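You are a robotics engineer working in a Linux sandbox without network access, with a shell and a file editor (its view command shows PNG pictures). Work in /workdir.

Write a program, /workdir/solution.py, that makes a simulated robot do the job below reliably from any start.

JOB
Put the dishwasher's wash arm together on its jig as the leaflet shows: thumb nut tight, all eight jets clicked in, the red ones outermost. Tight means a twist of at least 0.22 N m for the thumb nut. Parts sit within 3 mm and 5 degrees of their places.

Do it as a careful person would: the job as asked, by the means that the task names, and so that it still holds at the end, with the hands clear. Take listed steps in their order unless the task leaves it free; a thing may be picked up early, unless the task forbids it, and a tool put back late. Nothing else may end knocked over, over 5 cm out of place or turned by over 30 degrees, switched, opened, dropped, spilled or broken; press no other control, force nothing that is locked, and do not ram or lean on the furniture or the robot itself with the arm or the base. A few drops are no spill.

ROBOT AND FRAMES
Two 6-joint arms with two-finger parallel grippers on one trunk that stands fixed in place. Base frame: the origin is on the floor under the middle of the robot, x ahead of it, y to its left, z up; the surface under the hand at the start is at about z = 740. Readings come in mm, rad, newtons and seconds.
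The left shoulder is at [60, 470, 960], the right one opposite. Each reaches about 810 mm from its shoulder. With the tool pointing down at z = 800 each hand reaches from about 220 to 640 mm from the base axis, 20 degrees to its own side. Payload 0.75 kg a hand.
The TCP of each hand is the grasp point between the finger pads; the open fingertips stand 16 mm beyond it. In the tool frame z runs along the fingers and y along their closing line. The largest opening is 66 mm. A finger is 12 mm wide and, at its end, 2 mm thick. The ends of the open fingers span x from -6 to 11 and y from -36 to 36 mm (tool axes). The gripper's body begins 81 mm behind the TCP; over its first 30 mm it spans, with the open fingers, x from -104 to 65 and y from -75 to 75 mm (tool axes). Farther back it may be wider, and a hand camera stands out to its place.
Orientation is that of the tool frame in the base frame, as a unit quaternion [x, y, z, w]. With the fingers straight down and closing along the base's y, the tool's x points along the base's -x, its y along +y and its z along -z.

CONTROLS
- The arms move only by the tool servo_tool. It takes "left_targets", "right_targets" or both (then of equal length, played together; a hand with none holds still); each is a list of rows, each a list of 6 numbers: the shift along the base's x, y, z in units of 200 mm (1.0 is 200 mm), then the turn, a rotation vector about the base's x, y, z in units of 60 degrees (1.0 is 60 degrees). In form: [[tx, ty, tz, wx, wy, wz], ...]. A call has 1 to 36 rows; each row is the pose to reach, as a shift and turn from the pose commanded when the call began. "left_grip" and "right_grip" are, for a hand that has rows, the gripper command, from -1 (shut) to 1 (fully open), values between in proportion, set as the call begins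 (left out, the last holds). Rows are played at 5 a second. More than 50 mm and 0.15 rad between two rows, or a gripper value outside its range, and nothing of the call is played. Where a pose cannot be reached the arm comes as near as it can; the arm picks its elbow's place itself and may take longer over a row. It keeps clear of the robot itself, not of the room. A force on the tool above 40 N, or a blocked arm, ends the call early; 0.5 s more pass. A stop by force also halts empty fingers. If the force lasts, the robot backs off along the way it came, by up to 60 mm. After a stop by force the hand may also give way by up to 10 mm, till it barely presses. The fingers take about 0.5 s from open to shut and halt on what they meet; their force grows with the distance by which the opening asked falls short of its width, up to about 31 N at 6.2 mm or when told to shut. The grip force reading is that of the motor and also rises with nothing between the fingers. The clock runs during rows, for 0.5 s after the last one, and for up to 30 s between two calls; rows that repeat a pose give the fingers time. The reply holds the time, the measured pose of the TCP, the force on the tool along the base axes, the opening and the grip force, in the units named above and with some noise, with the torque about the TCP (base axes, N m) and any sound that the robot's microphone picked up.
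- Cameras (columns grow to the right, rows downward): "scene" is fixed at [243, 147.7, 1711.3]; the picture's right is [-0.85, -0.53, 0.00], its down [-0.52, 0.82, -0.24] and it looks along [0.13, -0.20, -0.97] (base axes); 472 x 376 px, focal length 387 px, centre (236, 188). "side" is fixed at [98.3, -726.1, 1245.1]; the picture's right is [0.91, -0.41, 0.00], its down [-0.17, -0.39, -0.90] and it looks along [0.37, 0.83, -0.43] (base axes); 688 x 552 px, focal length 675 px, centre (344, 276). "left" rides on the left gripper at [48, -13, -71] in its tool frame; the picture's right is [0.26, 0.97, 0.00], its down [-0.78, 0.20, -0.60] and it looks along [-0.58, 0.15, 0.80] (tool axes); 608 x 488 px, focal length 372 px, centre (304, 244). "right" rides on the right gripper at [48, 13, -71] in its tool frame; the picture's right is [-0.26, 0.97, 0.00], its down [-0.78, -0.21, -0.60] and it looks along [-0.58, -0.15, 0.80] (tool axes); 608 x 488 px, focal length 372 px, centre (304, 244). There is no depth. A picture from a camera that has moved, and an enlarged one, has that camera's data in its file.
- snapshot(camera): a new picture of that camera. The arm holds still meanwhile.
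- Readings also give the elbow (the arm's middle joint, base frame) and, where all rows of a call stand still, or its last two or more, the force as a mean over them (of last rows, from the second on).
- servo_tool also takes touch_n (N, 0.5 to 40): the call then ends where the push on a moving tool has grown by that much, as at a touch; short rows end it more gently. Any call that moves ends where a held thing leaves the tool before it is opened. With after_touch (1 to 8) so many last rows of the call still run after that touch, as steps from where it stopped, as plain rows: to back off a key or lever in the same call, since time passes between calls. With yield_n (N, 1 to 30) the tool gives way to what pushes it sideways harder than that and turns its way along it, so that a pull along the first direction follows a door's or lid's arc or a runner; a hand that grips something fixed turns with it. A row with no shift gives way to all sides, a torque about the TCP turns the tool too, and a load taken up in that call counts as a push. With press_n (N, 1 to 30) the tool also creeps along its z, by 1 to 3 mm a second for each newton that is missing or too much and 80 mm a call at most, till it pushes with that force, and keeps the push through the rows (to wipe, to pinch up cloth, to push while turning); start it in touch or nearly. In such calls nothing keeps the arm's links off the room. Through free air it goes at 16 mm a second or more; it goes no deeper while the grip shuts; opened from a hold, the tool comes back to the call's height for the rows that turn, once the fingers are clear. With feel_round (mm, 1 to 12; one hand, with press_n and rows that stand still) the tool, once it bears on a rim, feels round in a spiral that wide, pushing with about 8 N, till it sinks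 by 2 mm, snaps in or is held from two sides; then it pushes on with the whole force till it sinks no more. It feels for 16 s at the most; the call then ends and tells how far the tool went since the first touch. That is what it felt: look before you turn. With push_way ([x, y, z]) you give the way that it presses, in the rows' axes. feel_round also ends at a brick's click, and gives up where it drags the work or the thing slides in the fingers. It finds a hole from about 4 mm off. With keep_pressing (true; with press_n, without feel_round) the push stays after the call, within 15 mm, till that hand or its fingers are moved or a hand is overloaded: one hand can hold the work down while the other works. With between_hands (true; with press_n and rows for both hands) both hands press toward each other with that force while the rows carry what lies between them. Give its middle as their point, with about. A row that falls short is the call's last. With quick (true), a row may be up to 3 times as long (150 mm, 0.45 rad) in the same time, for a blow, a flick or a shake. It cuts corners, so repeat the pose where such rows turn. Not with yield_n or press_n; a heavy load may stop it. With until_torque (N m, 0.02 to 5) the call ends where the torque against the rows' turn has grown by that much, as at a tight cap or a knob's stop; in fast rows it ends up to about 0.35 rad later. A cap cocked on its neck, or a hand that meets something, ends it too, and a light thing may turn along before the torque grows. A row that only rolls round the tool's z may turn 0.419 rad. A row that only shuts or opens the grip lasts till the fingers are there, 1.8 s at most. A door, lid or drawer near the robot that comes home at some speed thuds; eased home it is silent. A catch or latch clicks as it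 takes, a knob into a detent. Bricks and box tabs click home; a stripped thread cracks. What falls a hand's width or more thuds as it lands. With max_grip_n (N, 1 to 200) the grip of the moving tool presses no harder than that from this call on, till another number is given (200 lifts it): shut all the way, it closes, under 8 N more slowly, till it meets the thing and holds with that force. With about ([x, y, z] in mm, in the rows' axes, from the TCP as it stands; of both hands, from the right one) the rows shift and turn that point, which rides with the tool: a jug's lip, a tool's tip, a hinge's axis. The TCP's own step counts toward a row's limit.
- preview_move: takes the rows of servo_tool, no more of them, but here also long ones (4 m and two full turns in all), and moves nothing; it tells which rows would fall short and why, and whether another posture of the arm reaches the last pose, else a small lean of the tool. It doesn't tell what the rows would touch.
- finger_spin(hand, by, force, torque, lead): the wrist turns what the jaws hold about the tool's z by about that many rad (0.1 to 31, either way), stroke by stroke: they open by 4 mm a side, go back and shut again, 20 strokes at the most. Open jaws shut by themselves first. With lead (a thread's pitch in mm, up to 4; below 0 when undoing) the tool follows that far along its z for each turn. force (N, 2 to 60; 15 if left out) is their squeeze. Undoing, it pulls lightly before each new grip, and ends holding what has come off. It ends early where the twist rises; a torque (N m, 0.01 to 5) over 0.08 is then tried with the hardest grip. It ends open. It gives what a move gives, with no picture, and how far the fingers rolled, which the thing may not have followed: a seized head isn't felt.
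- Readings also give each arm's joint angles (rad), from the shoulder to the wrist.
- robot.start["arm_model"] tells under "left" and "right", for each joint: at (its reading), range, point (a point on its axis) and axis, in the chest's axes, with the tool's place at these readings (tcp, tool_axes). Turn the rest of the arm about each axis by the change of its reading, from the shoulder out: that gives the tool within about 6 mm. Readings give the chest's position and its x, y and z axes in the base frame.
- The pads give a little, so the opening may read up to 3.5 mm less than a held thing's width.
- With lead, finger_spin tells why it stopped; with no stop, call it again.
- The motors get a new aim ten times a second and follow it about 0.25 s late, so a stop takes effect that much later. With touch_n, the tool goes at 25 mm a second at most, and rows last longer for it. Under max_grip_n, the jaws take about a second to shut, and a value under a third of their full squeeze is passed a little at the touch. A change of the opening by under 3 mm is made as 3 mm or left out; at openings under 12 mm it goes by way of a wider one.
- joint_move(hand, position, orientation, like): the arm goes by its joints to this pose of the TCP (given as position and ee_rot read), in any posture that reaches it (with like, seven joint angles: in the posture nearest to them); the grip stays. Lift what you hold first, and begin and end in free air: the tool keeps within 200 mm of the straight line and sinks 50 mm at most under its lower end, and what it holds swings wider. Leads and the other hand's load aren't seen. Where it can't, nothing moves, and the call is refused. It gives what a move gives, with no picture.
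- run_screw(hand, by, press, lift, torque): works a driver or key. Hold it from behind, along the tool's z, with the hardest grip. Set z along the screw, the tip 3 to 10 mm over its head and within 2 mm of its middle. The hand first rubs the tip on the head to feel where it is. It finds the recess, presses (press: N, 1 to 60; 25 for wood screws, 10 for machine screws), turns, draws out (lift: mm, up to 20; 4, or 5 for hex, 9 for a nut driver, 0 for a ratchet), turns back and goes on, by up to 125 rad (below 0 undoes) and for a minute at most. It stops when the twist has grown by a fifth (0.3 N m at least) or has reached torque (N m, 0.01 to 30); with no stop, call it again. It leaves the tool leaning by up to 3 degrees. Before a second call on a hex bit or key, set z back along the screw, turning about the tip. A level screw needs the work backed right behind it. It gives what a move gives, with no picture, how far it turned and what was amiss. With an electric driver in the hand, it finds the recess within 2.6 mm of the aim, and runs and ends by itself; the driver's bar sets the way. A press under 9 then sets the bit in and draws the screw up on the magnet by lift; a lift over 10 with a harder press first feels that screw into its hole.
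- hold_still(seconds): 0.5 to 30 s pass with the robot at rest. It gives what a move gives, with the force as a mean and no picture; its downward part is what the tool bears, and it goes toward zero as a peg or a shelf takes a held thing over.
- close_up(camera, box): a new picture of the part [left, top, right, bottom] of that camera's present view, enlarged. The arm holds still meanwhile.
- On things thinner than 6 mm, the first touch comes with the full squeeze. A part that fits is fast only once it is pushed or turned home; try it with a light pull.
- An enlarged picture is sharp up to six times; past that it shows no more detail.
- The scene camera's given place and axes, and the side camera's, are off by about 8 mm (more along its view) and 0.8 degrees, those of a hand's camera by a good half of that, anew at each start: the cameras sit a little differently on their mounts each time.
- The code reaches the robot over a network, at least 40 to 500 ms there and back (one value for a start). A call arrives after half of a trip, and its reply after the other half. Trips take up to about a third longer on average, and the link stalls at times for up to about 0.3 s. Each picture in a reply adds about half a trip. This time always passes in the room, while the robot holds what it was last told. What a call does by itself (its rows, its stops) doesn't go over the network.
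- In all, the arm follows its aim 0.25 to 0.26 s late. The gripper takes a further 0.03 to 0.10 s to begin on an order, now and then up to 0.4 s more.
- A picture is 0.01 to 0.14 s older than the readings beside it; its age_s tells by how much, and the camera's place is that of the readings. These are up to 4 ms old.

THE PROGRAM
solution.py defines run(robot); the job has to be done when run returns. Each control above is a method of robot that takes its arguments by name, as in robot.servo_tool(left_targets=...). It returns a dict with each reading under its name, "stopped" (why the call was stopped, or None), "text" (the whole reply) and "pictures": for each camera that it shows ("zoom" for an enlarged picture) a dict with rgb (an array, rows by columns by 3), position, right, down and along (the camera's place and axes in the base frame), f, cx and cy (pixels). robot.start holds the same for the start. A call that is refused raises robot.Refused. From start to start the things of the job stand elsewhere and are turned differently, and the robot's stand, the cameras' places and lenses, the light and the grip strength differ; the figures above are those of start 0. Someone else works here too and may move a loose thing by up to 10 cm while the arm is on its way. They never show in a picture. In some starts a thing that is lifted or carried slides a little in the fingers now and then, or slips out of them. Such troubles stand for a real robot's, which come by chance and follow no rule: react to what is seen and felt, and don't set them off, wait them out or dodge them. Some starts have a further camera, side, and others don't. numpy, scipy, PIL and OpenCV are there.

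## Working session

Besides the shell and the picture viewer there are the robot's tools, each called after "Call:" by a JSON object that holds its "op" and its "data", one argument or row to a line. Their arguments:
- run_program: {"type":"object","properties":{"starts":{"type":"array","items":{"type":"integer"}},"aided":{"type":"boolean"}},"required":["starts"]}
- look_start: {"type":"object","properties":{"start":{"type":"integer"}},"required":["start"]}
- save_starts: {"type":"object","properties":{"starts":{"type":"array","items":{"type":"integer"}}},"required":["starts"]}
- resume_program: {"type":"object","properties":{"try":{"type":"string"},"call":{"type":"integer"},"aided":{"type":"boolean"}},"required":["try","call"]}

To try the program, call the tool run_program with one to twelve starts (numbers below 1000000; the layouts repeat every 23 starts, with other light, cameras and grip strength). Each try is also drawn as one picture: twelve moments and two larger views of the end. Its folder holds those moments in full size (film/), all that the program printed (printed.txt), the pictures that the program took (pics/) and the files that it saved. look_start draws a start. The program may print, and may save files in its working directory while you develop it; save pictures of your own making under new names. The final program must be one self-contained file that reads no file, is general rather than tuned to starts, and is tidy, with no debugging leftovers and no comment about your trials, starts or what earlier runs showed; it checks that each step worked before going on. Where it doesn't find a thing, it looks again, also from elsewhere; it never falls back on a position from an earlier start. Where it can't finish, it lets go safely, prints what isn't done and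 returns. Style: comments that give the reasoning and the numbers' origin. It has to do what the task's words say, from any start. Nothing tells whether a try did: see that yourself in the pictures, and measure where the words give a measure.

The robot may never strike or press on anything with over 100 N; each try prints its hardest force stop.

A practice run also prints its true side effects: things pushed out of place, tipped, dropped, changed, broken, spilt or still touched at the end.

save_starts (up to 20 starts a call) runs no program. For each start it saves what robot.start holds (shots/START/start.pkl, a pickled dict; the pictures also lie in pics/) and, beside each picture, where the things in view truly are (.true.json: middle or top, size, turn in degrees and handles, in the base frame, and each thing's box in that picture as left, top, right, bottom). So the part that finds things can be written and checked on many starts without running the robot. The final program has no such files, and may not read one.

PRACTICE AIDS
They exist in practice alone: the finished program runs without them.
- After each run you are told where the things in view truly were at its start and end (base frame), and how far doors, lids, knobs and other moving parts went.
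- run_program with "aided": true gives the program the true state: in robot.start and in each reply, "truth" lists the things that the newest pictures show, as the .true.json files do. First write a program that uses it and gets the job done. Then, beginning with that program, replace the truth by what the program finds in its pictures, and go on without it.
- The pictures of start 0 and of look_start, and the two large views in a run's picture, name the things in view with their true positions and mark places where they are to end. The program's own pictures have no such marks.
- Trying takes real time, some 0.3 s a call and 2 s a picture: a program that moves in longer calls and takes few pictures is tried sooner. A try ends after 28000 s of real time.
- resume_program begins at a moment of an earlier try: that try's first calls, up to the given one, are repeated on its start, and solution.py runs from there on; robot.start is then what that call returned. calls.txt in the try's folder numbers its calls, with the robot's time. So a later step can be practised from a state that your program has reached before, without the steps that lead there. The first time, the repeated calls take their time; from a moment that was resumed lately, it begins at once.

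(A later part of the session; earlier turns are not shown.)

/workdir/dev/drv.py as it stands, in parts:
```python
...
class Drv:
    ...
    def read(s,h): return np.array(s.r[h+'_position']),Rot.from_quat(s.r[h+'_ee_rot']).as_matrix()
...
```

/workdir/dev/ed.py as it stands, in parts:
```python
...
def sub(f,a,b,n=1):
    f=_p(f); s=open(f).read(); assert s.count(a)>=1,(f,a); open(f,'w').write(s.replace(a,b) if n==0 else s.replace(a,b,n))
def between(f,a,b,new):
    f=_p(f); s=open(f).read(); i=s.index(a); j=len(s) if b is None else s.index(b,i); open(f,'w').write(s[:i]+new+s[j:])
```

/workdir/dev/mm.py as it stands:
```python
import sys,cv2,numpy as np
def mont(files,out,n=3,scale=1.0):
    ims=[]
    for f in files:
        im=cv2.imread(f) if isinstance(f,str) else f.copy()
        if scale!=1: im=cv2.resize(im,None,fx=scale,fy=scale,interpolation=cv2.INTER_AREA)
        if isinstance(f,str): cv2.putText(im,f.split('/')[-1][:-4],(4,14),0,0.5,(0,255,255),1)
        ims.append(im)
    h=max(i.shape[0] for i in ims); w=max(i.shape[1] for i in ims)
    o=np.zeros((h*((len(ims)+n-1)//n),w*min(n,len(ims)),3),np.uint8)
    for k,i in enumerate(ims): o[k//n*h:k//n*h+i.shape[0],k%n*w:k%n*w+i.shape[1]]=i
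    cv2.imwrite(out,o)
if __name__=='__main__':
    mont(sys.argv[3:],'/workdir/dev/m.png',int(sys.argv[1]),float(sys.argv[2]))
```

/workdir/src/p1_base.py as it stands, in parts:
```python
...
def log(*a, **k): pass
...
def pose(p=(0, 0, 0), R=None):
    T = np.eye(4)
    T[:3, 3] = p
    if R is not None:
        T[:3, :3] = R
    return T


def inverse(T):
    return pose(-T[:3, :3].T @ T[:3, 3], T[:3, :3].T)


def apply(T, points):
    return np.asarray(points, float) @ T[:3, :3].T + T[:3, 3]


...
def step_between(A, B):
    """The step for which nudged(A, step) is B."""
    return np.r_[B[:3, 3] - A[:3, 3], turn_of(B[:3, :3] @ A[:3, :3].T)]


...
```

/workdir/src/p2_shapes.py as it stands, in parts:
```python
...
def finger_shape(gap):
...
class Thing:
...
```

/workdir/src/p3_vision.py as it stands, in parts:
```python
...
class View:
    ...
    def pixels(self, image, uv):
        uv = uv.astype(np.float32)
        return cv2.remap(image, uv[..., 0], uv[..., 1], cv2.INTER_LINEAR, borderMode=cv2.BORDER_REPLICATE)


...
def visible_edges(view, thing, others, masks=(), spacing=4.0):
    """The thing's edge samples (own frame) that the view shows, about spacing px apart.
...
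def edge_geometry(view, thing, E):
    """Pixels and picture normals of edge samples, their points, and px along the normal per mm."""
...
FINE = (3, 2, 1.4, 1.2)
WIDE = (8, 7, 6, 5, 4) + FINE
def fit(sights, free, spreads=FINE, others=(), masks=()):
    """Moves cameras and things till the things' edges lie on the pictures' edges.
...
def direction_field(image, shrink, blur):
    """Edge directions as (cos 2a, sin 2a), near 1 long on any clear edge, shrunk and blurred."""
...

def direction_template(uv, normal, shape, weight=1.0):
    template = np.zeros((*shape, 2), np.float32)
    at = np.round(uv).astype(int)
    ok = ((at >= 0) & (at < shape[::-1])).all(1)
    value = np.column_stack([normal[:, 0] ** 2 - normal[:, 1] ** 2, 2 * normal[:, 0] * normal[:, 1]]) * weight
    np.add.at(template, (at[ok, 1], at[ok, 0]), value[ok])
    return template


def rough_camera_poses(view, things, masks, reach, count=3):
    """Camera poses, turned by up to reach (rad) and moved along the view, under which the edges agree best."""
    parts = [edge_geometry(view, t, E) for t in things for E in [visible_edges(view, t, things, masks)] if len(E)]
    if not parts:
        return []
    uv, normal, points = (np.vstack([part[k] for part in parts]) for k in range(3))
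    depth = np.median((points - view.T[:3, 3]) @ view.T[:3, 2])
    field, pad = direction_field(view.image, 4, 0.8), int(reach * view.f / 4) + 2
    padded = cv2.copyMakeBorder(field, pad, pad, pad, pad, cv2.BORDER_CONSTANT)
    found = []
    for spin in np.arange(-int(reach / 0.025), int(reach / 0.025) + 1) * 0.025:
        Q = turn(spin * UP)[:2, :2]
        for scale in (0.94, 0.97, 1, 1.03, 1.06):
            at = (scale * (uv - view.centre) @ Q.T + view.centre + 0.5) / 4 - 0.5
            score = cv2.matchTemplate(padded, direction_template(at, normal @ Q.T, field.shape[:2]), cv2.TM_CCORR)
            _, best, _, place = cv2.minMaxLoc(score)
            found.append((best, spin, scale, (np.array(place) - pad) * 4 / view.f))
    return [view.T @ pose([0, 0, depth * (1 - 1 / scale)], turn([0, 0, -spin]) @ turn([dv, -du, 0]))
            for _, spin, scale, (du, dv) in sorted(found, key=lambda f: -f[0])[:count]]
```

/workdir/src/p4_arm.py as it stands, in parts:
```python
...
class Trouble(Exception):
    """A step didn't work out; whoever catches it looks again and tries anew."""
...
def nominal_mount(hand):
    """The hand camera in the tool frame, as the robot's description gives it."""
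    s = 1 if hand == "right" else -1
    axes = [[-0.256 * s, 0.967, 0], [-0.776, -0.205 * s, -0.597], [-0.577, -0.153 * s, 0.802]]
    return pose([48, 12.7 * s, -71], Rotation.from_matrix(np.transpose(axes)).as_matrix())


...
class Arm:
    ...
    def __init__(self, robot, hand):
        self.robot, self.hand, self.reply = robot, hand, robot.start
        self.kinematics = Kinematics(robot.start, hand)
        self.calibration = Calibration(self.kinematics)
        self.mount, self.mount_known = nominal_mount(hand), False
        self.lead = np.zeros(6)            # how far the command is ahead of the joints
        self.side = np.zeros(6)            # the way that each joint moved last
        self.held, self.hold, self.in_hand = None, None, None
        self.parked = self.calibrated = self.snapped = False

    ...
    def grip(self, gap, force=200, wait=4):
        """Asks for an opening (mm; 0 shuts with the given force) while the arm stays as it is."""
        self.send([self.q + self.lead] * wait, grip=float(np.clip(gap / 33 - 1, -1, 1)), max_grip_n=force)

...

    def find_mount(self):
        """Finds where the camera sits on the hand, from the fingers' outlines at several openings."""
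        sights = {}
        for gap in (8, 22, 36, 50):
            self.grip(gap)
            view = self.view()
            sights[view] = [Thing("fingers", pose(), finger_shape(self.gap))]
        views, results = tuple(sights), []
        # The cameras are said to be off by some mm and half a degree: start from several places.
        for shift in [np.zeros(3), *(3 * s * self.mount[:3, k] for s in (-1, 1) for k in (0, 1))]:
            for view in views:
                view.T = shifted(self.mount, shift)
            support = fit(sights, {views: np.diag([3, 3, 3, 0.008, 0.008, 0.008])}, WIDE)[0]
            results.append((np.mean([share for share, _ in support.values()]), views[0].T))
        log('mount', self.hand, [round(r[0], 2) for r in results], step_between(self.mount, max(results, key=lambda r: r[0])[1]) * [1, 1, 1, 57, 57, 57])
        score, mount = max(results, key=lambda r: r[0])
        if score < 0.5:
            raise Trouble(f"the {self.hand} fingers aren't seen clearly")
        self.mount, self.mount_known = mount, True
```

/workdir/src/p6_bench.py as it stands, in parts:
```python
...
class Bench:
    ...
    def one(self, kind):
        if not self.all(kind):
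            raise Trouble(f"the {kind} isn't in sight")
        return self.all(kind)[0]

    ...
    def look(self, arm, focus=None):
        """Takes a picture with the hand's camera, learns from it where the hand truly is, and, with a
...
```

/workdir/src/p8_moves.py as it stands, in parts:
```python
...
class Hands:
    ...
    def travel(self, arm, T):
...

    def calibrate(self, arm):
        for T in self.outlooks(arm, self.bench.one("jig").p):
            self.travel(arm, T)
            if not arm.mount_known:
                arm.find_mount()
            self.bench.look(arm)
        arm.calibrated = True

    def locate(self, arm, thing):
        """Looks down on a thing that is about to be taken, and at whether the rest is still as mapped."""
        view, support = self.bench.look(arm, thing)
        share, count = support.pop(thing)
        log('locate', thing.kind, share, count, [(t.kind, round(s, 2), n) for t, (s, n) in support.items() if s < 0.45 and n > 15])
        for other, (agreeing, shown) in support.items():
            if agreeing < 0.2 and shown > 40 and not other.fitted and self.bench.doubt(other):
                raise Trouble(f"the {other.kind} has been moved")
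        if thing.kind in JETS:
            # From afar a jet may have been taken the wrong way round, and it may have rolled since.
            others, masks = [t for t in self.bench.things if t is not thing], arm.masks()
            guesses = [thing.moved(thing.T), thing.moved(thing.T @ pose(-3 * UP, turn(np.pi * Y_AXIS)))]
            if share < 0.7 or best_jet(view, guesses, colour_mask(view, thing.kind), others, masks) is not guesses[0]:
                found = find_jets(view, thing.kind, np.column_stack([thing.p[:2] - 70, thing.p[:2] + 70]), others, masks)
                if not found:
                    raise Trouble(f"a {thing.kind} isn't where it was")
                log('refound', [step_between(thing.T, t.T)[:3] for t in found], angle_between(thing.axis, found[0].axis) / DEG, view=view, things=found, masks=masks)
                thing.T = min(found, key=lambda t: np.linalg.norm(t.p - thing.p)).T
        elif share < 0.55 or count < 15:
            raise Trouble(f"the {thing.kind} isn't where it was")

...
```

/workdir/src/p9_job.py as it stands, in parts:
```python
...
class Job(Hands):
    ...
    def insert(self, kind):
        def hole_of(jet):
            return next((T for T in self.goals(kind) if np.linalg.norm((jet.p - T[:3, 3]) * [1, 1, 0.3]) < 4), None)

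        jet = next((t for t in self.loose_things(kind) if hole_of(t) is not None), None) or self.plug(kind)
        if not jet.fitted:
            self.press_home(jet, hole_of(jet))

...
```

```bash
cd /workdir; python - <<'EOF'
import sys; sys.path.insert(0,'dev')
from ed import *
between('p4_arm','    def find_mount(self):','@@END@@','') if False else None
s=open('src/p4_arm.py').read()
i=s.index('    def find_mount(self):')
s=s[:i]+'''    def find_mount(self):
        """Finds where the camera sits on the hand, from the fingers' outlines at several openings."""
        # The camera is said to be off by some 5 mm, more along its view: these shifts span three times that.
        shifts = np.array(list(itertools.product(range(-16, 17), range(-16, 17), range(-24, 25, 3))), float)
        given, sights, scores, results = nominal_mount(self.hand), {}, 0.0, []
        for gap in (8, 22, 36, 50):
            self.grip(gap)
            view, fingers = self.view(), Thing("fingers", pose(), finger_shape(self.gap))
            view.T, sights[view] = given, [fingers]
            scores = scores + shift_scores(view, fingers, shifts)
        for _ in range(4):
            shift = shifts[scores.argmax()]
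            scores[np.linalg.norm((shifts - shift) * [1, 1, 0.5], axis=1) < 3.1] = -np.inf
            for view in sights:
                view.T = given @ pose(shift)
            support = fit(sights, {tuple(sights): np.diag([4, 4, 4, 0.008, 0.008, 0.008])}, WIDE[2:] + FINE)[0]
            results.append((np.mean([share for share, _ in support.values()]), view.T))
        log('mount', self.hand, [round(r[0], 2) for r in results], step_between(given, max(results, key=lambda r: r[0])[1]) * [1, 1, 1, 57, 57, 57])
        self.mount_support, self.mount = max(results + [(self.mount_support, self.mount)], key=lambda r: r[0])
'''
open('src/p4_arm.py','w').write(s)
sub('p4_arm','self.mount, self.mount_known = nominal_mount(hand), False','self.mount, self.mount_support = nominal_mount(hand), 0.0')
sub('p3_vision','def rough_camera_poses(','''def shift_scores(view, thing, shifts):
    """How well the thing's edges agree with the picture's for each of many shifts of the camera (own axes)."""
    _, normal, points, _ = edge_geometry(view, thing, visible_edges(view, thing, [], spacing=10))
    local = apply(inverse(view.T), points) - shifts[:, None]
    field = view.pixels(direction_field(view.image, 1, 2.5), local[..., :2] / local[..., 2:] * view.f + view.centre)
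    return (field * doubled(normal)).sum(2).mean(1)


def rough_camera_poses(''')
sub('p3_vision','''def direction_template(uv''','''def doubled(normal):
    """Directions as in direction_field."""
    return np.column_stack([normal[:, 0] ** 2 - normal[:, 1] ** 2, 2 * normal[:, 0] * normal[:, 1]])


def direction_template(uv''')
sub('p3_vision','''    value = np.column_stack([normal[:, 0] ** 2 - normal[:, 1] ** 2, 2 * normal[:, 0] * normal[:, 1]]) * weight
    np.add.at(template, (at[ok, 1], at[ok, 0]), value[ok])''','''    np.add.at(template, (at[ok, 1], at[ok, 0]), weight * doubled(normal[ok]))''')
between('p8_moves','    def calibrate(self, arm):','    def locate(','''    def calibrate(self, arm):
        outlooks = list(self.outlooks(arm, self.bench.one("jig").p))
        for T in outlooks:                     # against another background the fingers may stand out better
            if arm.mount_support < 0.88:
                self.travel(arm, T)
                arm.find_mount()
        if arm.mount_support < 0.6:
            raise Trouble(f"the {arm.hand} fingers aren't seen clearly")
        for T in outlooks:
            self.travel(arm, T)
            self.bench.look(arm)
        arm.calibrated = True

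''')
EOF
cat dev/ed.py; sed -n '/def calibrate/,/def locate/p' src/p8_moves.py; dev/L 024_start6 255 392 | cut -c1-230
```

```text
def _p(f): return f if f.startswith('/') else '/workdir/src/'+f+('' if f.endswith('.py') else '.py')
def sub(f,a,b,n=1):
    f=_p(f); s=open(f).read(); assert s.count(a)>=1,(f,a); open(f,'w').write(s.replace(a,b) if n==0 else s.replace(a,b,n))
def between(f,a,b,new):
    f=_p(f); s=open(f).read(); i=s.index(a); j=len(s) if b is None else s.index(b,i); open(f,'w').write(s[:i]+new+s[j:])
    def calibrate(self, arm):
        outlooks = list(self.outlooks(arm, self.bench.one("jig").p))
        for T in outlooks:                     # against another background the fingers may stand out better
            if arm.mount_support < 0.88:
                self.travel(arm, T)
                arm.find_mount()
        if arm.mount_support < 0.6:
            raise Trouble(f"the {arm.hand} fingers aren't seen clearly")
        for T in outlooks:
            self.travel(arm, T)
            self.bench.look(arm)
        arm.calibrated = True

    def locate(self, arm, thing):
 490 #054 look right unsure 0.011 score 0.88 [-1.38 0.56 -1.28 0.13 0.23 0.21]
 490 locate thumb nut 0.97 71 []
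 492 #055 look right unsure 0.008 score 0.82 [0.36 -0.14 0.12 -0.03 -0.01 -0.03]
 492 close 0.88 121
 493 r [0.78 -0.44 -14.31] [-2.3 -1.5 1.4] [11. 25. -1. 14. -20. -8.] [1. 1. -1. 1. -1. -1.]
 494 r [1.44 -0.68 -8.55] [-3.8 -1.4 1.3] [11. 23. -1. 12. -22. -4.] [1. 1. -1. 1. -1. -1.]
 495 r [1.46 -0.47 -4.42] [-3.7 -2.4 1.9] [7. 26. -2. 19. -24. -14.] [-1. 1. -1. 1. -1. -1.]
 495 r [-0.46 -0.42 -2.08] [-2.8 -1.7 1.6] [7. 28. -3. 16. -18. -10.] [-1. 1. -1. 1. -1. -1.]
 496 r [-0.85 -0.6 -1.47] [-0.8 -1.3 1.4] [7. 29. -3. 10. -15. -3.] [-1. 1. -1. 1. -1. -1.]
 497 r [0.6 0.26 1.78] [-3.6 -2. 1.8] [8. 24. -2. 6. -19. 1.] [-1. 1. -1. -1. 1. 1.]
 497 r [-0.43 0.14 2.17] [0.6 -0.6 0.1] [9. 5. -1. 6. -13. -2.] [1. -0.2 -1. -1. -1. 1.]
 498 r [0.54 -0.27 1.75] [-1.6 -1.2 -0.2] [6. -4. 3. 16. -16. -12.] [-1. -0.81 -1. -1. 1. 1.]
 499 r [0.32 -0.69 1.18] [-0.1 1.6 -0.9] [6. -9. 12. 18. -18. -14.] [-1. -1. 1. 1. 1. -1.]
 499 reach 9 [-0.52 -0.78 0.5 -0.16 -0.08 -0.09]
 501 gripped 32.70 29.80
 505 #056 held thumb nut [0.58, 0.6, 0.57, 0.38, 0.57] [1.4 -0.35 2.31 0.83 4.43 1.01]
 511 TEXT servo_tool stopped in row 8 (right hand): the held thing left the tool; the commanded pose is now the measured one
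 511 TROUBLE put the thumb nut on the right arm was stopped in row 8 (right hand): the held thing left the tool; the commanded pose is now the measured one 
 526 #057 in place blue jet 0.55 None None
 526 #058 in place red jet 0.55 None None
 527 CHECKPOINT stock call 372 clock 570.90
 527 plan thumb nut [519. -95. 741.] r[3.8: 0.9 l40 g14 > 1.6 l40 g14]
 537 #059 look right unsure 0.007 score 0.77 [0.46 -0.11 0.13 0.02 0.05 0.03]
 537 locate thumb nut 0.94 85 [('wash arm', np.float64(0.33), 18)]
 538 #060 look right unsure 0.007 score 0.79 [0.13 -0.18 0.21 -0.03 -0.02 -0.01]
 538 close 0.95 153
 540 r [0.18 -1.23 -13.89] [-2.7 -2.6 1.3] [-1. 4. -22. -19. 11. 13.] [1. 1. -1. 1. -1. -1.]
 540 r [0.91 -1.72 -10.08] [-1.4 -0.3 1.3] [-4. 5. -22. -24. 6. 24.] [-1. 1. -1. 1. -1. -1.]
 541 r [-0.09 -1.04 -4.62] [-2.1 -0.7 1.1] [-3. 1. -15. -15. 1. 13.] [-1. 1. -1. 1. -1. -1.]
 542 r [-0.62 -0.44 -1.43] [-1.8 -0.9 1.2] [-4. 1. -14. -14. 4. 13.] [-1. 1. -1. 1. -1. -1.]
 542 r [-1.02 -0.98 -1.57] [-2.3 0. 0.8] [-4. 2. -14. -22. 6. 16.] [-1. 1. -1. 1. -1. -1.]
 543 reach 5 [-1.1 -0.02 -0.53 0.19 0.1 -0.08]
 544 gripped 32.90 29.90
 547 #061 held thumb nut [0.88] [0.41 -0.17 2.3 0.91 3.34 0.64]
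 551 CHECKPOINT thumb nut over call 389 clock 609.30
 552 #062 look right unsure 0.007 score 0.90 [0.11 -0.21 0.93 -0.04 0.01 -0.08]
 552 #063 held thumb nut [0.91] [1.49 0.03 -0. 1.29 0.4 1.16]
 552 line up [-2.24 2.08 -15.88 -0.32 -0.83 -0.]
 553 lower 0 off [-0.45 -2.59 23.3] tilt 1.0 F [3.2 2.8 -0.9] M [-0.01 0.07 -0.01] lead [2. -6. -37. 7. 18. -0.]
 554 lower 0 off [-0.34 -0.58 22.42] tilt 0.3 F [-0.3 -0.6 -1.1] M [-0.04 0.12 0.] lead [0. -6. -27. 13. 10. -5.]
 555 lower 0 off [0.71 0.68 23.36] tilt 0.2 F [1.8 1.9 -0.7] M [-0.04 0.08 0.] lead [1. -6. -12. 14. 0. -7.]
 556 lower 0 off [0.37 1.1 19.79] tilt 0.2 F [2.2 2.5 -0.7] M [-0.06 0.07 0.02] lead [0. -8. -9. 14. 2. -8.]
 557 lower 0 off [-0.51 0.58 15.15] tilt 0.1 F [2.4 3.3 0.5] M [-0.07 0.03 0.01] lead [-1. -9. -16. 13. 8. -8.]
 558 lower 0 off [-0.55 0.33 14.31] tilt 0.0 F [-2. -2.3 0.] M [-0.01 0.03 0.01] lead [-3. -7. -15. 12. 5. -5.]
 559 lower 0 off [-0.53 0.53 14.21] tilt 0.1 F [-1.3 -0.9 0.] M [-0.06 0.07 -0.02] lead [-3. -7. -10. 9. -0. -2.]
 560 lower 0 off [1.17 -0.02 14.59] tilt 0.4 F [0.1 0.1 -0.2] M [-0.08 0.06 0.04] lead [-3. -5. -6. 19. -2. -9.]
 561 lower 0 off [1.12 0.32 14.09] tilt 0.4 F [1. 2.1 0.9] M [-0.09 0.05 -0.01] lead [-4. -5. -3. 25. -2. -11.]
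 563 lower 0 off [0.84 0. 10.53] tilt 0.5 F [2.2 0.7 1.2] M [-0.06 0.06 0.01] lead [-1. -5. -8. 16. 6. -14.]
 564 press off [0.96 -0.11 10.28] tilt 0.3 F [1.5 -2.3 4.9] M [-0.06 0.17 -0.01] lead [2. -2. -5. 15. 1. -15.]
 565 press off [1.18 -0.11 10.2] tilt 0.2 F [3.4 2.8 12.2] M [0.11 -0.02 0.01] lead [1. 25. -26. 2. 35. -0.]
 566 eased off [0.68 -0.16 10.41] tilt 0.2 F [-1.4 -1.7 -0.7] M [0.18 0.12 0.04] lead [-2. 1. -40. 12. 20. -12.]
 571 #064 in place thumb nut 0.98 [0.34 -1.08 10.67] 0.32
 571 CHECKPOINT DONE put the thumb nut on call 407 clock 628.80
 572 stroke left 3.05 5.00
 586 TEXT servo_tool stopped in row 18 (left hand): the force on the tool passed its limit at 50 N (the readings are from after the stop); the commanded pose is now the measured one
 586 TROUBLE tighten the thumb nut the left arm was stopped in row 18 (left hand): the force on the tool passed its limit at 50 N (the readings are from after the stop); the commanded pose is now the 
 601 #065 in place blue jet 0.55 None None
 601 #066 in place red jet 0.55 None None
 602 CHECKPOINT stock call 427 clock 665.10
 603 stroke left 3.05 5.00
 610 TEXT servo_tool stopped in row 19 (left hand): the force on the tool passed its limit at 48 N (the readings are from after the stop); the commanded pose is now the measured one
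 610 TROUBLE tighten the thumb nut the left arm was stopped in row 19 (left hand): the force on the tool passed its limit at 48 N (the readings are from after the stop); the commanded pose is now the 
 625 #067 in place blue jet 0.55 None None
 625 #068 in place red jet 0.55 None None
 625 CHECKPOINT stock call 444 clock 694.30
 626 stroke left 3.05 5.00
 635 #069 look left unsure 0.007 score 0.63 [-0.73 0.17 -0.14 0.11 0.31 0.16]
 635 r [2.56 1.76 -2.59] [6.2 -5.6 0.] [1. -38. -11. 10. 11. -13.] [1. -1. 1. 1. -1. -1.]
 635 r [2.47 1.75 -3.48] [-1.2 2.4 -1.3] [5. -43. 4. 4. -4. -9.] [1. -1. 1. -1. -1. -1.]
 636 r [-0.45 1.2 -4.84] [0.1 -0.4 -0.9] [3. -44. 15. 7. -7. -5.] [1. -1. 1. -1. -1. -1.]
 637 r [0.7 -0.36 3.16] [7. -6.6 0.8] [3. -47. 6. 7. -2. -3.] [1. -1. 1. -1. -1. -1.]
 638 reach 4 [0.83 -0.29 1.67 -0.12 -0.16 -0.28]
 639 gripped 33.20 22.50 F [-3.4 2. -3.] M [-0.03 -0.08 -0.01] lead [1. -33. -8. 12. 2. -8.]
 646 turned 2.99 [0. 0. 8.59] [0.14 -0.4 -0.81] F [-10.3 7.4 3.] M [-0.05 -0.07 0.06] lead [8. -41. 18. -8. -9. 8.]
 650 reach 0 [-0.45 0.74 -1.21 1.25 0.05 0.43]
 652 gripped 33.20 22.40 F [-7.4 6.8 0.1] M [-0.13 -0.2 -0.04] lead [-2. -30. -10. 7. 22. -10.]
 659 turned 2.99 [0. 0. 7.87] [-1.02 -1.62 -0.16] F [-7.8 5.8 4.1] M [0.14 0.11 0.07] lead [9. -28. -21. -10. 31. 8.]
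 664 r [0.08 0.12 -3.33] [-6.1 5. -0.6] [-1. -68. 63. 7. -24. -10.] [-1. 1. -1. 1. 1. -1.]
 664 r [2.46 -2.53 14.02] [7.4 -4.4 -0.3] [-2. -103. 56. 8. -19. -7.] [-1. -1. 1. 1. -1. -1.]
 665 reach 2 [0.3 -0.35 0.99 0.03 -0.16 0.06]
 666 gripped 33.20 22.30 F [8.2 -7.1 -0.3] M [0.12 0.19 -0.04] lead [-1. -90. 33. 6. 1. -6.]
 674 TEXT servo_tool stopped in row 3 (left hand): the held thing left the tool; the commanded pose is now the measured one
 674 turned 2.97 [0. 0. 7.16] [5.91 -2.08 31.24] F [-2.1 1.9 0.5] M [0.05 0.09 -0.03] lead [0. 0. 0. 0. 0. 0.]
 679 TEXT servo_tool left hand out of reach, approached as far as the arm can: row 3 (row 3: joint 2 at its end (1 is at the shoulder); short by 2.0 mm and 0.122 rad)
 679 r [-1.15 2.81 -30.75] [-4.8 4.5 2.3] [2. -72. 200. -12. -152. -200.] [-1. 1. -1. 1. 1. -1.]
 680 r [15.51 -11.49 16.38] [7.4 -5.9 0.2] [4. -107. 104. -7. -109. -200.] [1. -1. 1. -1. -1. -1.]
 681 r [4.69 -2.27 -7.09] [-2.3 1.3 -0.2] [3. -67. 89. -0. -96. -197.] [1. 1. -1. -1. 1. -1.]
 681 r [2.43 -1.37 -10.17] [-6.6 5.9 0.] [2. -50. 69. 6. -87. -200.] [1. 1. -1. 1. 1. -1.]
 682 r [0.23 -0.54 -5.36] [-6.7 6.4 -0.5] [-2. -70. 111. 6. -115. -199.] [-1. 1. -1. 1. 1. -1.]
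 683 r [0.54 -2.1 9.15] [5.9 -4.7 -1.2] [-3. -101. 110. 2. -110. -200.] [-1. -1. 1. 1. -1. -1.]
 684 r [1.43 -1.7 6.66] [3.9 -2.7 -1.4] [-3. -108. 104. 4. -111. -195.] [-1. -1. -1. 1. 1. -1.]
 684 r [-0.5 0.06 -2.35] [5. -4.7 0.2] [-3. -110. 121. 4. -121. -195.] [-1. -1. -1. 1. 1. -1.]
 685 r [0.73 -0.79 2.34] [7. -6.3 -0.4] [-3. -102. 102. 4. -107. -192.] [-1. -1. 1. 1. -1. -1.]
 686 r [-0.38 0.65 -5.56] [-5.4 4. -0.4] [-3. -74. 93. 6. -102. -198.] [-1. 1. -1. 1. 1. -1.]
 686 r [-1.59 1.86 -5.4] [3.9 -3. 1.7] [-3. -72. 101. 7. -102. -200.] [-1. 1. -1. 1. 1. -1.]
 687 reach 11 [0.13 -0.88 -0.15 -0.08 0.16 -0.24]
 688 gripped 33.20 22.20 F [6.4 -3.8 4.5] M [0.09 0.11 0.04] lead [-3. -68. 101. 2. -100. -194.]
 695 turned 2.98 [0. 0. 6.45] [-1.22 -0.09 0.32] F [-9. 7.6 5.6] M [0.19 0.15 0.08] lead [5. 46. -156. -7. 119. -12.]
 699 TEXT servo_tool left hand out of reach, approached as far as the arm can: row 19 (row 19: joint 2 at its end (1 is at the shoulder); short by 1.0 mm and 0.122 rad)
 700 TEXT servo_tool left hand out of reach, approached as far as the arm can: row 2 (row 2: joint 2 at its end (1 is at the shoulder); short by 1.0 mm and 0.122 rad)
 700 r [-1.85 1.44 -18.83] [-0.5 0.1 1.9] [5. -85. 200. -21. -167. -200.] [-1. 1. -1. 1. 1. -1.]
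 702 r [149.41 -122.12 30.82] [1.2 -1.6 -1.2] [-2. -50. 43. 9. -88. -200.] [1. -1. 1. -1. -1. -1.]
 702 r [72.93 -61.3 6.] [-3.6 2.8 0.9] [-10. -15. 11. 25. -75. -200.] [-1. 1. -1. 1. 1. -1.]
 703 r [35.08 -30.56 3.82] [-10.7 9.4 4.] [-11. -16. 9. 24. -80. -198.] [-1. 1. -1. 1. 1. -1.]
 704 TEXT servo_tool stopped in row 1 (left hand): the force on the tool passed its limit at 49 N (the readings are from after the stop); the commanded pose is now the measured one
 704 TROUBLE tighten the thumb nut the left arm was stopped in row 1 (left hand): the force on the tool passed its limit at 49 N (the readings are from after the stop); the commanded pose is now the m
 722 #070 in place blue jet 0.55 None None
 722 #071 in place red jet 0.55 None None
 722 CHECKPOINT stock call 508 clock 815.70
 724 stroke left 3.23 5.00
 733 #072 look left unsure 0.005 score 0.90 [-0.6 0.48 -0.53 0.09 -0.02 0.02]
 733 r [0.09 1.55 -12.05] [4. -3. -0.1] [-2. -15. -35. 11. 24. -13.] [1. -1. 1. 1. -1. -1.]
 734 r [0.87 2.54 -7.89] [3.9 -3.9 0.8] [1. 13. -63. 10. 43. -9.] [1. 0.77 -1. -1. 1. -1.]
 735 r [-0.29 0.55 -6.2] [-7. 6. -0.8] [-1. 20. -63. 13. 42. -11.] [1. 1. -1. -1. 1. -1.]
 735 r [-0.18 0.09 -6.6] [-5.9 5.2 -0.3] [-0. 9. -39. 9. 25. -7.] [1. 1. -1. -1. 1. 1.]
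 736 r [0.93 -1.99 9.95] [5.2 -3.5 -0.4] [-7. -5. -44. 18. 32. -11.] [-1. 1. 1. 1. -1. 1.]
 736 r [1.73 -1.7 5.28] [-0.1 0.3 -1.9] [-6. -18. -65. 18. 40. -11.] [-1. -1. -1. 1. 1. -1.]
 737 r [-0.09 0.24 -2.22] [6. -6.3 0.3] [-7. -15. -59. 21. 38. -11.] [-1. -0.82 -1. 1. 1. -1.]
 738 r [-1.55 0.64 -9.2] [-0.1 -0.1 0.1] [-8. -10. -34. 21. 23. -11.] [-1. -0.82 1. 1. -1. -1.]
 738 r [1.27 -0.68 5.86] [7.3 -5.1 -0.5] [-6. -19. -50. 17. 34. -11.] [-1. -0.82 1. 1. -1. -1.]
 739 reach 9 [0.72 -0.32 1.17 -0.22 0.15 0.09]
 741 gripped 0.00 12.30 F [5.7 -4.5 -0.1] M [0.02 0.08 0.01] lead [-3. -9. -48. 16. 34. -11.]
 746 turned 3.11 [0. 0. 5.71] [3.89 -3.69 23.22] F [-3.4 1.8 4.] M [0.04 0.08 0.03] lead [7. -130. 200. -14. -183. 19.]
 755 r [4.64 -4.65 22.04] [-6.7 4.6 0.6] [-4. 118. -200. 17. 200. 6.] [1. 1. -1. 1. 1. -1.]
 755 r [5.79 -6.89 4.64] [-4.4 4.5 -2.8] [-6. 152. -200. 10. 200. 12.] [-1. 1. -1. 1. 1. -1.]
 756 r [5.79 -6.12 0.42] [-5.7 6.1 -1.] [-6. 173. -200. 11. 200. 19.] [-1. 1. -1. 1. 1. 1.]
 757 r [6.25 -4.31 0.42] [-5.4 4.7 -0.8] [-5. 199. -200. 12. 200. 22.] [-1. 1. -1. 1. 1. 1.]
 758 r [4.91 -3.22 0.91] [-6.1 6. -0.2] [-4. 200. -200. 13. 200. 25.] [-1. 1. -1. 1. 1. 1.]
 758 r [3.32 -1.62 0.35] [-5.7 5.6 0.2] [-1. 200. -200. 14. 200. 27.] [1. 1. -1. 1. 1. 1.]
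 759 r [3.11 -1.63 0.44] [-6.5 5.3 -0.1] [-1. 200. -200. 16. 200. 28.] [1. 1. -1. 1. 1. 1.]
 760 reach 7 [2.37 -0.98 0.86 0.09 -0.09 -0.13]
 761 gripped 32.70 23.40 F [2.2 -1.5 1.1] M [-0.05 -0.06 0.04] lead [-1. 200. -199. 17. 200. 27.]
 768 TEXT servo_tool stopped in row 1 (left hand): the held thing left the tool; the commanded pose is now the measured one
 768 turned 2.58 [0. 0. 5.09] [5.17 1.16 20.32] F [-5.8 4.1 1.] M [-0.07 -0.05 -0.03] lead [0. 0. 0. 0. 0. 0.]
 773 r [-3.41 0.77 -26.51] [-1.1 0.4 1.5] [1. -88. 200. -9. -132. -12.] [1. 1. -1. 1. 1. -1.]
 774 TEXT servo_tool left hand out of reach, approached as far as the arm can: row 1 (row 1: joint 2 at its end (1 is at the shoulder); short by 11.0 mm and 0.0 rad)
 774 r [-4.1 1.04 -27.15] [-3.4 2.4 1.5] [1. -200. 200. -18. -200. -19.] [1. -1. 1. -1. -1. -1.]
 774 r [10.26 -8.92 18.88] [5.8 -5.4 -0.6] [1. -200. 109. -14. -161. -17.] [1. -1. 1. -1. -1. -1.]
```

```bash
cd /workdir; dev/L 024_start11 238 330 | cut -c1-200 | grep -v " r \[" ; echo; dev/L 024_start6 455 475 | cut -c1-200;  echo; dev/L 024_start5 655 690 | cut -c1-200
```

```text
 478 reach 4 [-0.33 -0.24 -0.76 -0.08 0.13 -0.1]
 479 gripped 33.20 31.00
 482 #057 held thumb nut [0.72, 0.72, 0.7, 0.17, 0.55] [0.05 0.31 0.33 -0.61 0.13 0.13]
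 486 CHECKPOINT thumb nut over call 312 clock 540.40
 488 #058 look right unsure 0.006 score 0.88 [-0.52 0. 0.3 0.09 -0.12 -0.07]
 488 #059 held thumb nut [0.89] [-0.62 -0.29 0.67 0.73 -0.59 -0.14]
 488 line up [-1.61 -0.02 -14.7 -0.32 0.95 -0.]
 489 lower 0 off [0.84 0.6 32.34] tilt 0.5 F [-4.1 -2.4 -1.1] M [0.07 -0.07 0.02] lead [10. -6. 22. -9. -28. 5.]
 490 lower 0 off [0.23 0.36 29.02] tilt 0.1 F [-1.3 -0.7 -0.7] M [-0.04 0.02 0.02] lead [9. -7. 32. -10. -34. 8.]
 491 lower 0 off [0.47 -0.03 26.33] tilt 0.2 F [0.7 0.1 0.9] M [-0.11 0.05 -0.02] lead [10. -4. 31. -9. -33. 11.]
 492 lower 0 off [0.07 -0.82 22.09] tilt 0.1 F [-0.1 0.8 0.2] M [-0.07 0.09 0.01] lead [10. -0. 24. -8. -29. 13.]
 493 lower 0 off [-1.24 -1.16 15.25] tilt 0.6 F [-2.4 -3.4 -1.3] M [0.02 -0.02 0.04] lead [10. -7. 27. -10. -36. 11.]
 494 lower 0 off [-0.23 0.1 14.3] tilt 0.2 F [0.8 0.3 0.1] M [-0.06 0.11 0.] lead [10. -5. 28. -11. -35. 7.]
 495 lower 0 off [0.76 0.43 13.53] tilt 0.2 F [1. 0.6 0.4] M [-0.12 0.1 -0.02] lead [11. -5. 32. -12. -36. 6.]
 496 lower 0 off [-0.24 -0.19 10.58] tilt 0.0 F [1.2 0.8 1.] M [-0.05 0.09 -0.02] lead [13. -4. 27. -11. -33. 6.]
 497 press off [-0.17 -0.49 9.15] tilt 0.2 F [-0.9 -2.8 5.] M [-0.07 0.13 -0.04] lead [13. -3. 29. -9. -38. 6.]
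 498 press off [-0.07 -0.58 9.27] tilt 0.1 F [-1.7 -3.4 8.2] M [0.02 -0.04 0.06] lead [12. 21. 13. -7. -15. 8.]
 499 eased off [-0.1 -0.55 9.2] tilt 0.5 F [-0.9 -1.8 4.8] M [0.06 0.02 0.02] lead [9. 3. 24. -11. -25. 8.]
 504 #060 in place thumb nut 0.93 [-0.47 -0.35 8.96] 0.53
 504 CHECKPOINT DONE put the thumb nut on call 328 clock 557.70
 505 stroke right 3.75 5.00
 511 TEXT servo_tool right hand out of reach, approached as far as the arm can: row 7 (row 7: the arm is stretched; short by 2.0 mm and 0.122 rad)
 513 #061 look right unsure 0.007 score 0.90 [-0.44 1.11 0.72 0.14 0.08 -0.28]
 521 reach 13 [0.61 0.29 -1.77 0.11 -0.06 0.08]
 523 gripped 33.20 21.40 F [3.9 3.4 4.6] M [-0.07 0.08 -0.02] lead [5. -16. 61. 5. -122. -193.]
 531 turned 3.63 [0. 0. 8.43] [1.68 -0.55 1.05] F [-4.8 -5.7 3.8] M [0.15 -0.09 0.07] lead [14. -10. 36. -10. -33. 1.]
 537 reach 0 [0.88 0.17 -0.71 0.2 1.03 0.49]
 539 gripped 33.00 21.30 F [-4.4 -3.4 0.1] M [0.2 -0.11 -0.04] lead [2. 4. -24. 7. 16. -15.]
 550 turned 3.64 [0. 0. 7.56] [0.98 -0.49 -0.28] F [-4.8 -6. 4.] M [0.08 -0.09 0.03] lead [14. -7. -9. -10. 7. 3.]
 556 reach 1 [1.33 -0.24 -1.39 0.07 0.54 -0.26]
 557 gripped 32.40 21.70 F [-3.8 -2.9 0.3] M [0.22 -0.15 0.03] lead [1. 14. -68. 7. 52. -17.]
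 569 turned 3.63 [0. 0. 6.7] [2.53 -0.22 1.14] F [-0.7 -3.4 6.3] M [0.12 -0.01 0.06] lead [16. -73. 142. -13. -89. 12.]
 576 reach 0 [1.69 1.37 -1.69 -1.44 2.78 0.45]
 577 gripped 33.20 21.60 F [2.8 3.3 7.4] M [-0.11 0.11 -0.04] lead [4. 67. -190. -3. 145. 0.]
 587 turned 3.61 [0. 0. 5.84] [-1.89 3.67 0.73] F [-0.5 -0.8 3.] M [0.12 -0.18 0.07] lead [9. -99. 200. -25. -172. 40.]
 597 reach 6 [0.81 1.57 0.23 -0.14 0.17 -0.08]
 598 gripped 32.80 21.70 F [3.3 4. 0.7] M [0.08 -0.07 0.08] lead [7. 152. -175. -8. 193. 13.]
 606 TEXT servo_tool right hand out of reach, approached as far as the arm can: row 6 (row 6: joint 2 at its end (1 is at the shoulder); short by 0.0 mm and 0.035 rad)
 606 turned 3.34 [0. 0. 5.04] [0.29 -0.93 0.3] F [-4.2 -3.6 8.4] M [0.27 -0.17 0.09] lead [10. -141. 200. -3. -200. 200.]
 613 reach 4 [1.84 1.36 0.42 -0.18 0.07 -0.4]
 615 gripped 32.40 21.70 F [-4.8 -2.1 -0.2] M [0.17 -0.11 0.] lead [6. 100. -171. -4. 168. 15.]
 624 TEXT servo_tool right hand out of reach, approached as far as the arm can: row 6 (row 6: joint 2 at its end (1 is at the shoulder); short by 0.0 mm and 0.105 rad)
 624 turned 3.26 [0. 0. 4.26] [2.8 -0.89 -2.74] F [5.5 4.5 11.1] M [0.14 -0.1 0.03] lead [17. -136. 200. -2. -183. 200.]
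 633 reach 5 [1.36 1.47 0.19 0.16 -0.1 0.11]
 635 gripped 33.20 21.80 F [-2.2 1. 1.9] M [0.07 -0.1 0.03] lead [-1. 133. -200. 3. 200. 13.]
 645 TEXT servo_tool right hand out of reach, approached as far as the arm can: row 7 (row 7: joint 2 at its end (1 is at the shoulder); short by 0.0 mm and 0.017 rad)
 645 turned 3.48 [0. 0. 3.43] [2.41 -1.69 -3.17] F [2. 0.6 11.8] M [0.14 -0.1 0.] lead [17. -148. 200. -13. -200. 197.]
 655 reach 5 [1.31 1.47 0.6 -0.17 0.04 -0.17]
 656 gripped 32.80 21.20 F [4.7 6.2 2.4] M [0.02 -0.01 0.04] lead [-2. 126. -173. 6. 190. 13.]
 665 TEXT servo_tool right hand out of reach, approached as far as the arm can: row 7 (row 7: joint 2 at its end (1 is at the shoulder); short by 0.0 mm and 0.017 rad)
 665 turned 3.48 [0. 0. 2.6] [3.06 1.3 6.53] F [-0.9 -0.4 13.2] M [0.3 -0.15 0.04] lead [13. -136. 200. -19. -200. 200.]
 673 reach 3 [1.28 1.23 0.13 -0.38 -0.14 -0.37]
 674 gripped 33.20 21.40 F [4.2 3.9 1.8] M [0.05 -0.01 0.05] lead [1. 89. -200. 6. 162. 17.]
 684 turned 3.62 [0. 0. 1.74] [1.41 2.2 -0.32] F [2.5 2.6 2.8] M [0.29 -0.37 0.05] lead [14. -137. 200. -23. -199. 49.]

 963 #075 look right unsure 0.015 score 0.81 [0.31 -0.09 0.58 -0.01 -0.11 -0.03]
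 963 close 0.82 136
 964 r [-0.42 -0.77 -29.05] [-0.7 0.8 0.6] [3. -5. 14. -11. 9. 7.] [-1. 1. 1. -1. -1. 1.]
 964 r [0.49 0.82 -23.93] [-0.8 -1.9 1.5] [3. -4. 4. -11. 7. 9.] [-1. 1. -1. -1. -1. 1.]
 965 r [0.82 1.61 -18.01] [-1.8 -3.8 1.4] [3. -4. 1. -11. 5. 10.] [-1. 1. -1. -1. -1. 1.]
 966 r [0.68 1.45 -12.07] [-1.8 -3.3 1.2] [3. -7. 2. -9. 1. 13.] [-1. 1. -1. -1. -1. 1.]
 966 r [0.35 0.32 -6.83] [-2.9 -4. 1.6] [3. -7. 1. -9. 2. 14.] [-1. 1. -1. -1. -1. 1.]
 967 r [0.23 -0.16 -1.58] [-2.3 -2.9 0.8] [3. -9. 4. -11. 1. 17.] [-1. 1. -1. -1. -1. 1.]
 968 r [-0.85 -1.37 -0.73] [-1.8 -2.9 1.3] [5. -7. 5. -12. 8. 17.] [-1. 1. -1. -1. -1. 1.]
 968 r [-1.2 -1.62 -0.67] [-1.4 -1.5 2.] [7. -6. 5. -6. 14. 10.] [1. 1. -1. -1. 1. 1.]
 969 r [-1.12 -1.53 -0.57] [1. 1.4 1.1] [7. -5. 5. -2. 18. 7.] [1. 1. -1. 1. 1. 1.]
 970 r [-0.84 -1.1 -0.28] [1.6 0.5 0.7] [7. -5. 5. -1. 20. 6.] [1. 1. -1. 1. 1. 1.]
 970 reach 10 [0.36 1.15 -0.38 0.35 0.08 0.21]
 972 gripped 15.40 30.10
 975 #076 held blue jet [0.76] [-0.28 0.03 0.72 0.1 0.62 0.04]
 978 TEXT servo_tool heard: thud | stopped in row 9 (right hand): the held thing left the tool; the commanded pose is now the measured one
 978 TROUBLE click in a blue jet the right arm was stopped in row 9 (right hand): the held thing left the tool; the commanded pose is now the measured one 
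 992 #077 in place blue jet 0.55 None None
 992 #078 in place red jet 0.55 None None
 992 CHECKPOINT stock call 659 clock 1102.70
 992 plan blue jet [300. 224. 749.] r[3.9: 2.6 l46 g14 > 1.3 l45 g14]

1174 press off [0.01 0.15 -0.67] tilt 0.1 F [-0.1 -1.5 12.3] M [-0.25 -0.01 -0.06] lead [11. 27. 23. 1. -26. 15.]
1175 eased off [0. 0.06 -0.67] tilt 0.1 F [-5.2 0.8 6.3] M [-0.04 -0.07 0.04] lead [9. 12. 17. -15. -19. 20.]
1181 CHECKPOINT DONE click in a red jet call 807 clock 1192.20
1183 detour red jet [524. 304. 749.] l[5.0: 1.1 l44 g9 > 3.4 l45 g14]
1193 #116 look left unsure 0.007 score 0.87 [0.1 0.44 0.11 0.03 -0.01 -0.02]
1193 locate red jet 0.91 96 []
1195 #117 look left unsure 0.009 score 0.89 [-0.17 -0.24 -0.09 0.04 0.01 -0.02]
1195 close 0.97 117
1196 r [-0.02 -0.21 -13.4] [-3.2 0.5 1.3] [5. 9. -5. -11. -1. 9.] [-1. 1. -1. -1. -1. 1.]
1197 r [0.62 0.68 -9.4] [-3.3 0.8 0.9] [6. 10. -5. -8. -5. 11.] [-1. 1. -1. -1. -1. 1.]
1198 r [0.04 0.47 -5.07] [-3.1 0.3 1.5] [6. 11. -4. -8. -6. 14.] [-1. 1. -1. -1. -1. 1.]
1198 r [0.13 0.07 -1.98] [-3.4 -0.7 2.] [6. 13. -5. -10. -7. 13.] [-1. 1. -1. -1. -1. 1.]
1199 reach 4 [0.44 -0.04 -0.28 0.01 -0.05 0.08]
1200 gripped 15.50 33.30
1203 #118 held red jet [0.94] [0.12 -0.01 -0.64 0.02 0.42 0.01]
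1208 TEXT servo_tool stopped in row 6 (left hand): the arm was blocked (hand on something outside); the commanded pose is now the measured one
1208 TROUBLE click in a red jet the left arm was stopped in row 6 (left hand): the arm was blocked (hand on something outside); the commanded pose is now the measured one 
1222 #119 look left unsure 0.010 score 0.86 [0.53 0.26 0.17 -0.01 0. 0.05]
1222 #120 held red jet [0.87] [0.14 -0.02 0.46 0. 2.31 0.01]
1222 r [-4.87 -4.67 -17.9] [-1.3 2.7 2.3] [-7. -2. 21. 63. -26. -82.] [-1. 1. -1. 1. -1. -1.]
1223 r [-2.24 0.1 -18.2] [0.8 -0.8 1.3] [-6. -2. 32. 66. -27. -81.] [-1. 1. 1. 1. -1. -1.]
1223 TEXT servo_tool stopped in row 1 (left hand): the held thing left the tool; the commanded pose is now the measured one
1233 #121 in place blue jet 0.55 None None
1233 #122 in place red jet 0.55 None None
1233 CHECKPOINT stock call 843 clock 1244.10
1236 detour red jet [449. 113. 749.] l[4.0: 0.8 l0 g14 > 3.2 l0 g14]
1241 #123 look left unsure 0.006 score 0.87 [-0.07 -0.14 0.13 -0.03 0.02 0.02]
1241 locate red jet 0.89 73 []
1243 #124 look left unsure 0.005 score 0.78 [0.12 0.06 0.03 0.04 -0.04 0.02]
1243 close 0.89 107
1244 r [-0.42 0.69 -14.78] [-1.8 1.8 1.6] [1. 7. -6. 8. -8. -4.] [1. 1. -1. -1. -1. -1.]
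1244 r [-0.48 0.67 -11.28] [0.8 -1.3 0.1] [2. 10. 1. 8. -10. -3.] [1. 1. 1. -1. -1. -1.]
1245 r [-0.07 0.26 -5.51] [0.7 -1.6 2.1] [2. 9. -1. 7. -6. -1.] [1. 1. 1. -1. -1. -1.]
1245 r [0.41 -0.24 -1.09] [1.2 -0.1 2.2] [2. 9. -2. 7. -7. -2.] [1. 1. 1. -1. -1. -1.]
1246 reach 4 [0.38 -0.21 -0.84 -0.03 0.02 0.09]
1247 gripped 15.50 32.80
```

```bash
cd /workdir; ls runs/024_start5/ runs/024_start5/film | head -60; sed -n '806,830p' runs/024_start5/calls.txt; python dev/mm.py 3 0.8 runs/024_start5/o/116.jpg runs/024_start5/o/118.jpg runs/024_start5/o/119.jpg runs/024_start5/o/120.jpg runs/024_start5/film/*10*.png runs/024_start5/film/*11*.png
```

```text
runs/024_start5/:
calls.txt
cp158.pkl
cp176.pkl
cp204.pkl
cp217.pkl
cp263.pkl
cp278.pkl
cp303.pkl
cp317.pkl
cp337.pkl
cp411.pkl
cp427.pkl
cp448.pkl
cp465.pkl
cp505.pkl
cp529.pkl
cp54.pkl
cp567.pkl
cp590.pkl
cp618.pkl
cp664.pkl
cp698.pkl
cp749.pkl
cp772.pkl
cp788.pkl
cp807.pkl
cp843.pkl
cp885.pkl
cp904.pkl
film
film.png
forces.txt
log.txt
o
pics
printed.txt
solution.py

runs/024_start5/film:
00_0s.png
01_40s.png
02_96s.png
03_139s.png
04_223s.png
05_313s.png
06_480s.png
07_667s.png
08_827s.png
09_966s.png
10_1189s.png
11_1351s.png
806 1190.2 s servo_tool
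807 1192.2 s servo_tool
808 1195.7 s servo_tool
809 1200.3 s servo_tool
810 1205.0 s servo_tool
811 1208.2 s servo_tool
812 1208.3 s snapshot
813 1211.8 s servo_tool
814 1211.9 s snapshot
815 1213.7 s servo_tool
816 1214.5 s servo_tool
817 1215.4 s servo_tool
818 1216.2 s servo_tool
819 1217.0 s servo_tool
820 1218.6 s servo_tool
821 1220.7 s servo_tool
822 1220.8 s snapshot
823 1222.8 s servo_tool
824 1227.6 s servo_tool
825 1232.2 s servo_tool
826 1234.2 s servo_tool
827 1234.3 s snapshot
828 1235.4 s servo_tool
829 1235.8 s servo_tool
830 1237.4 s servo_tool
```

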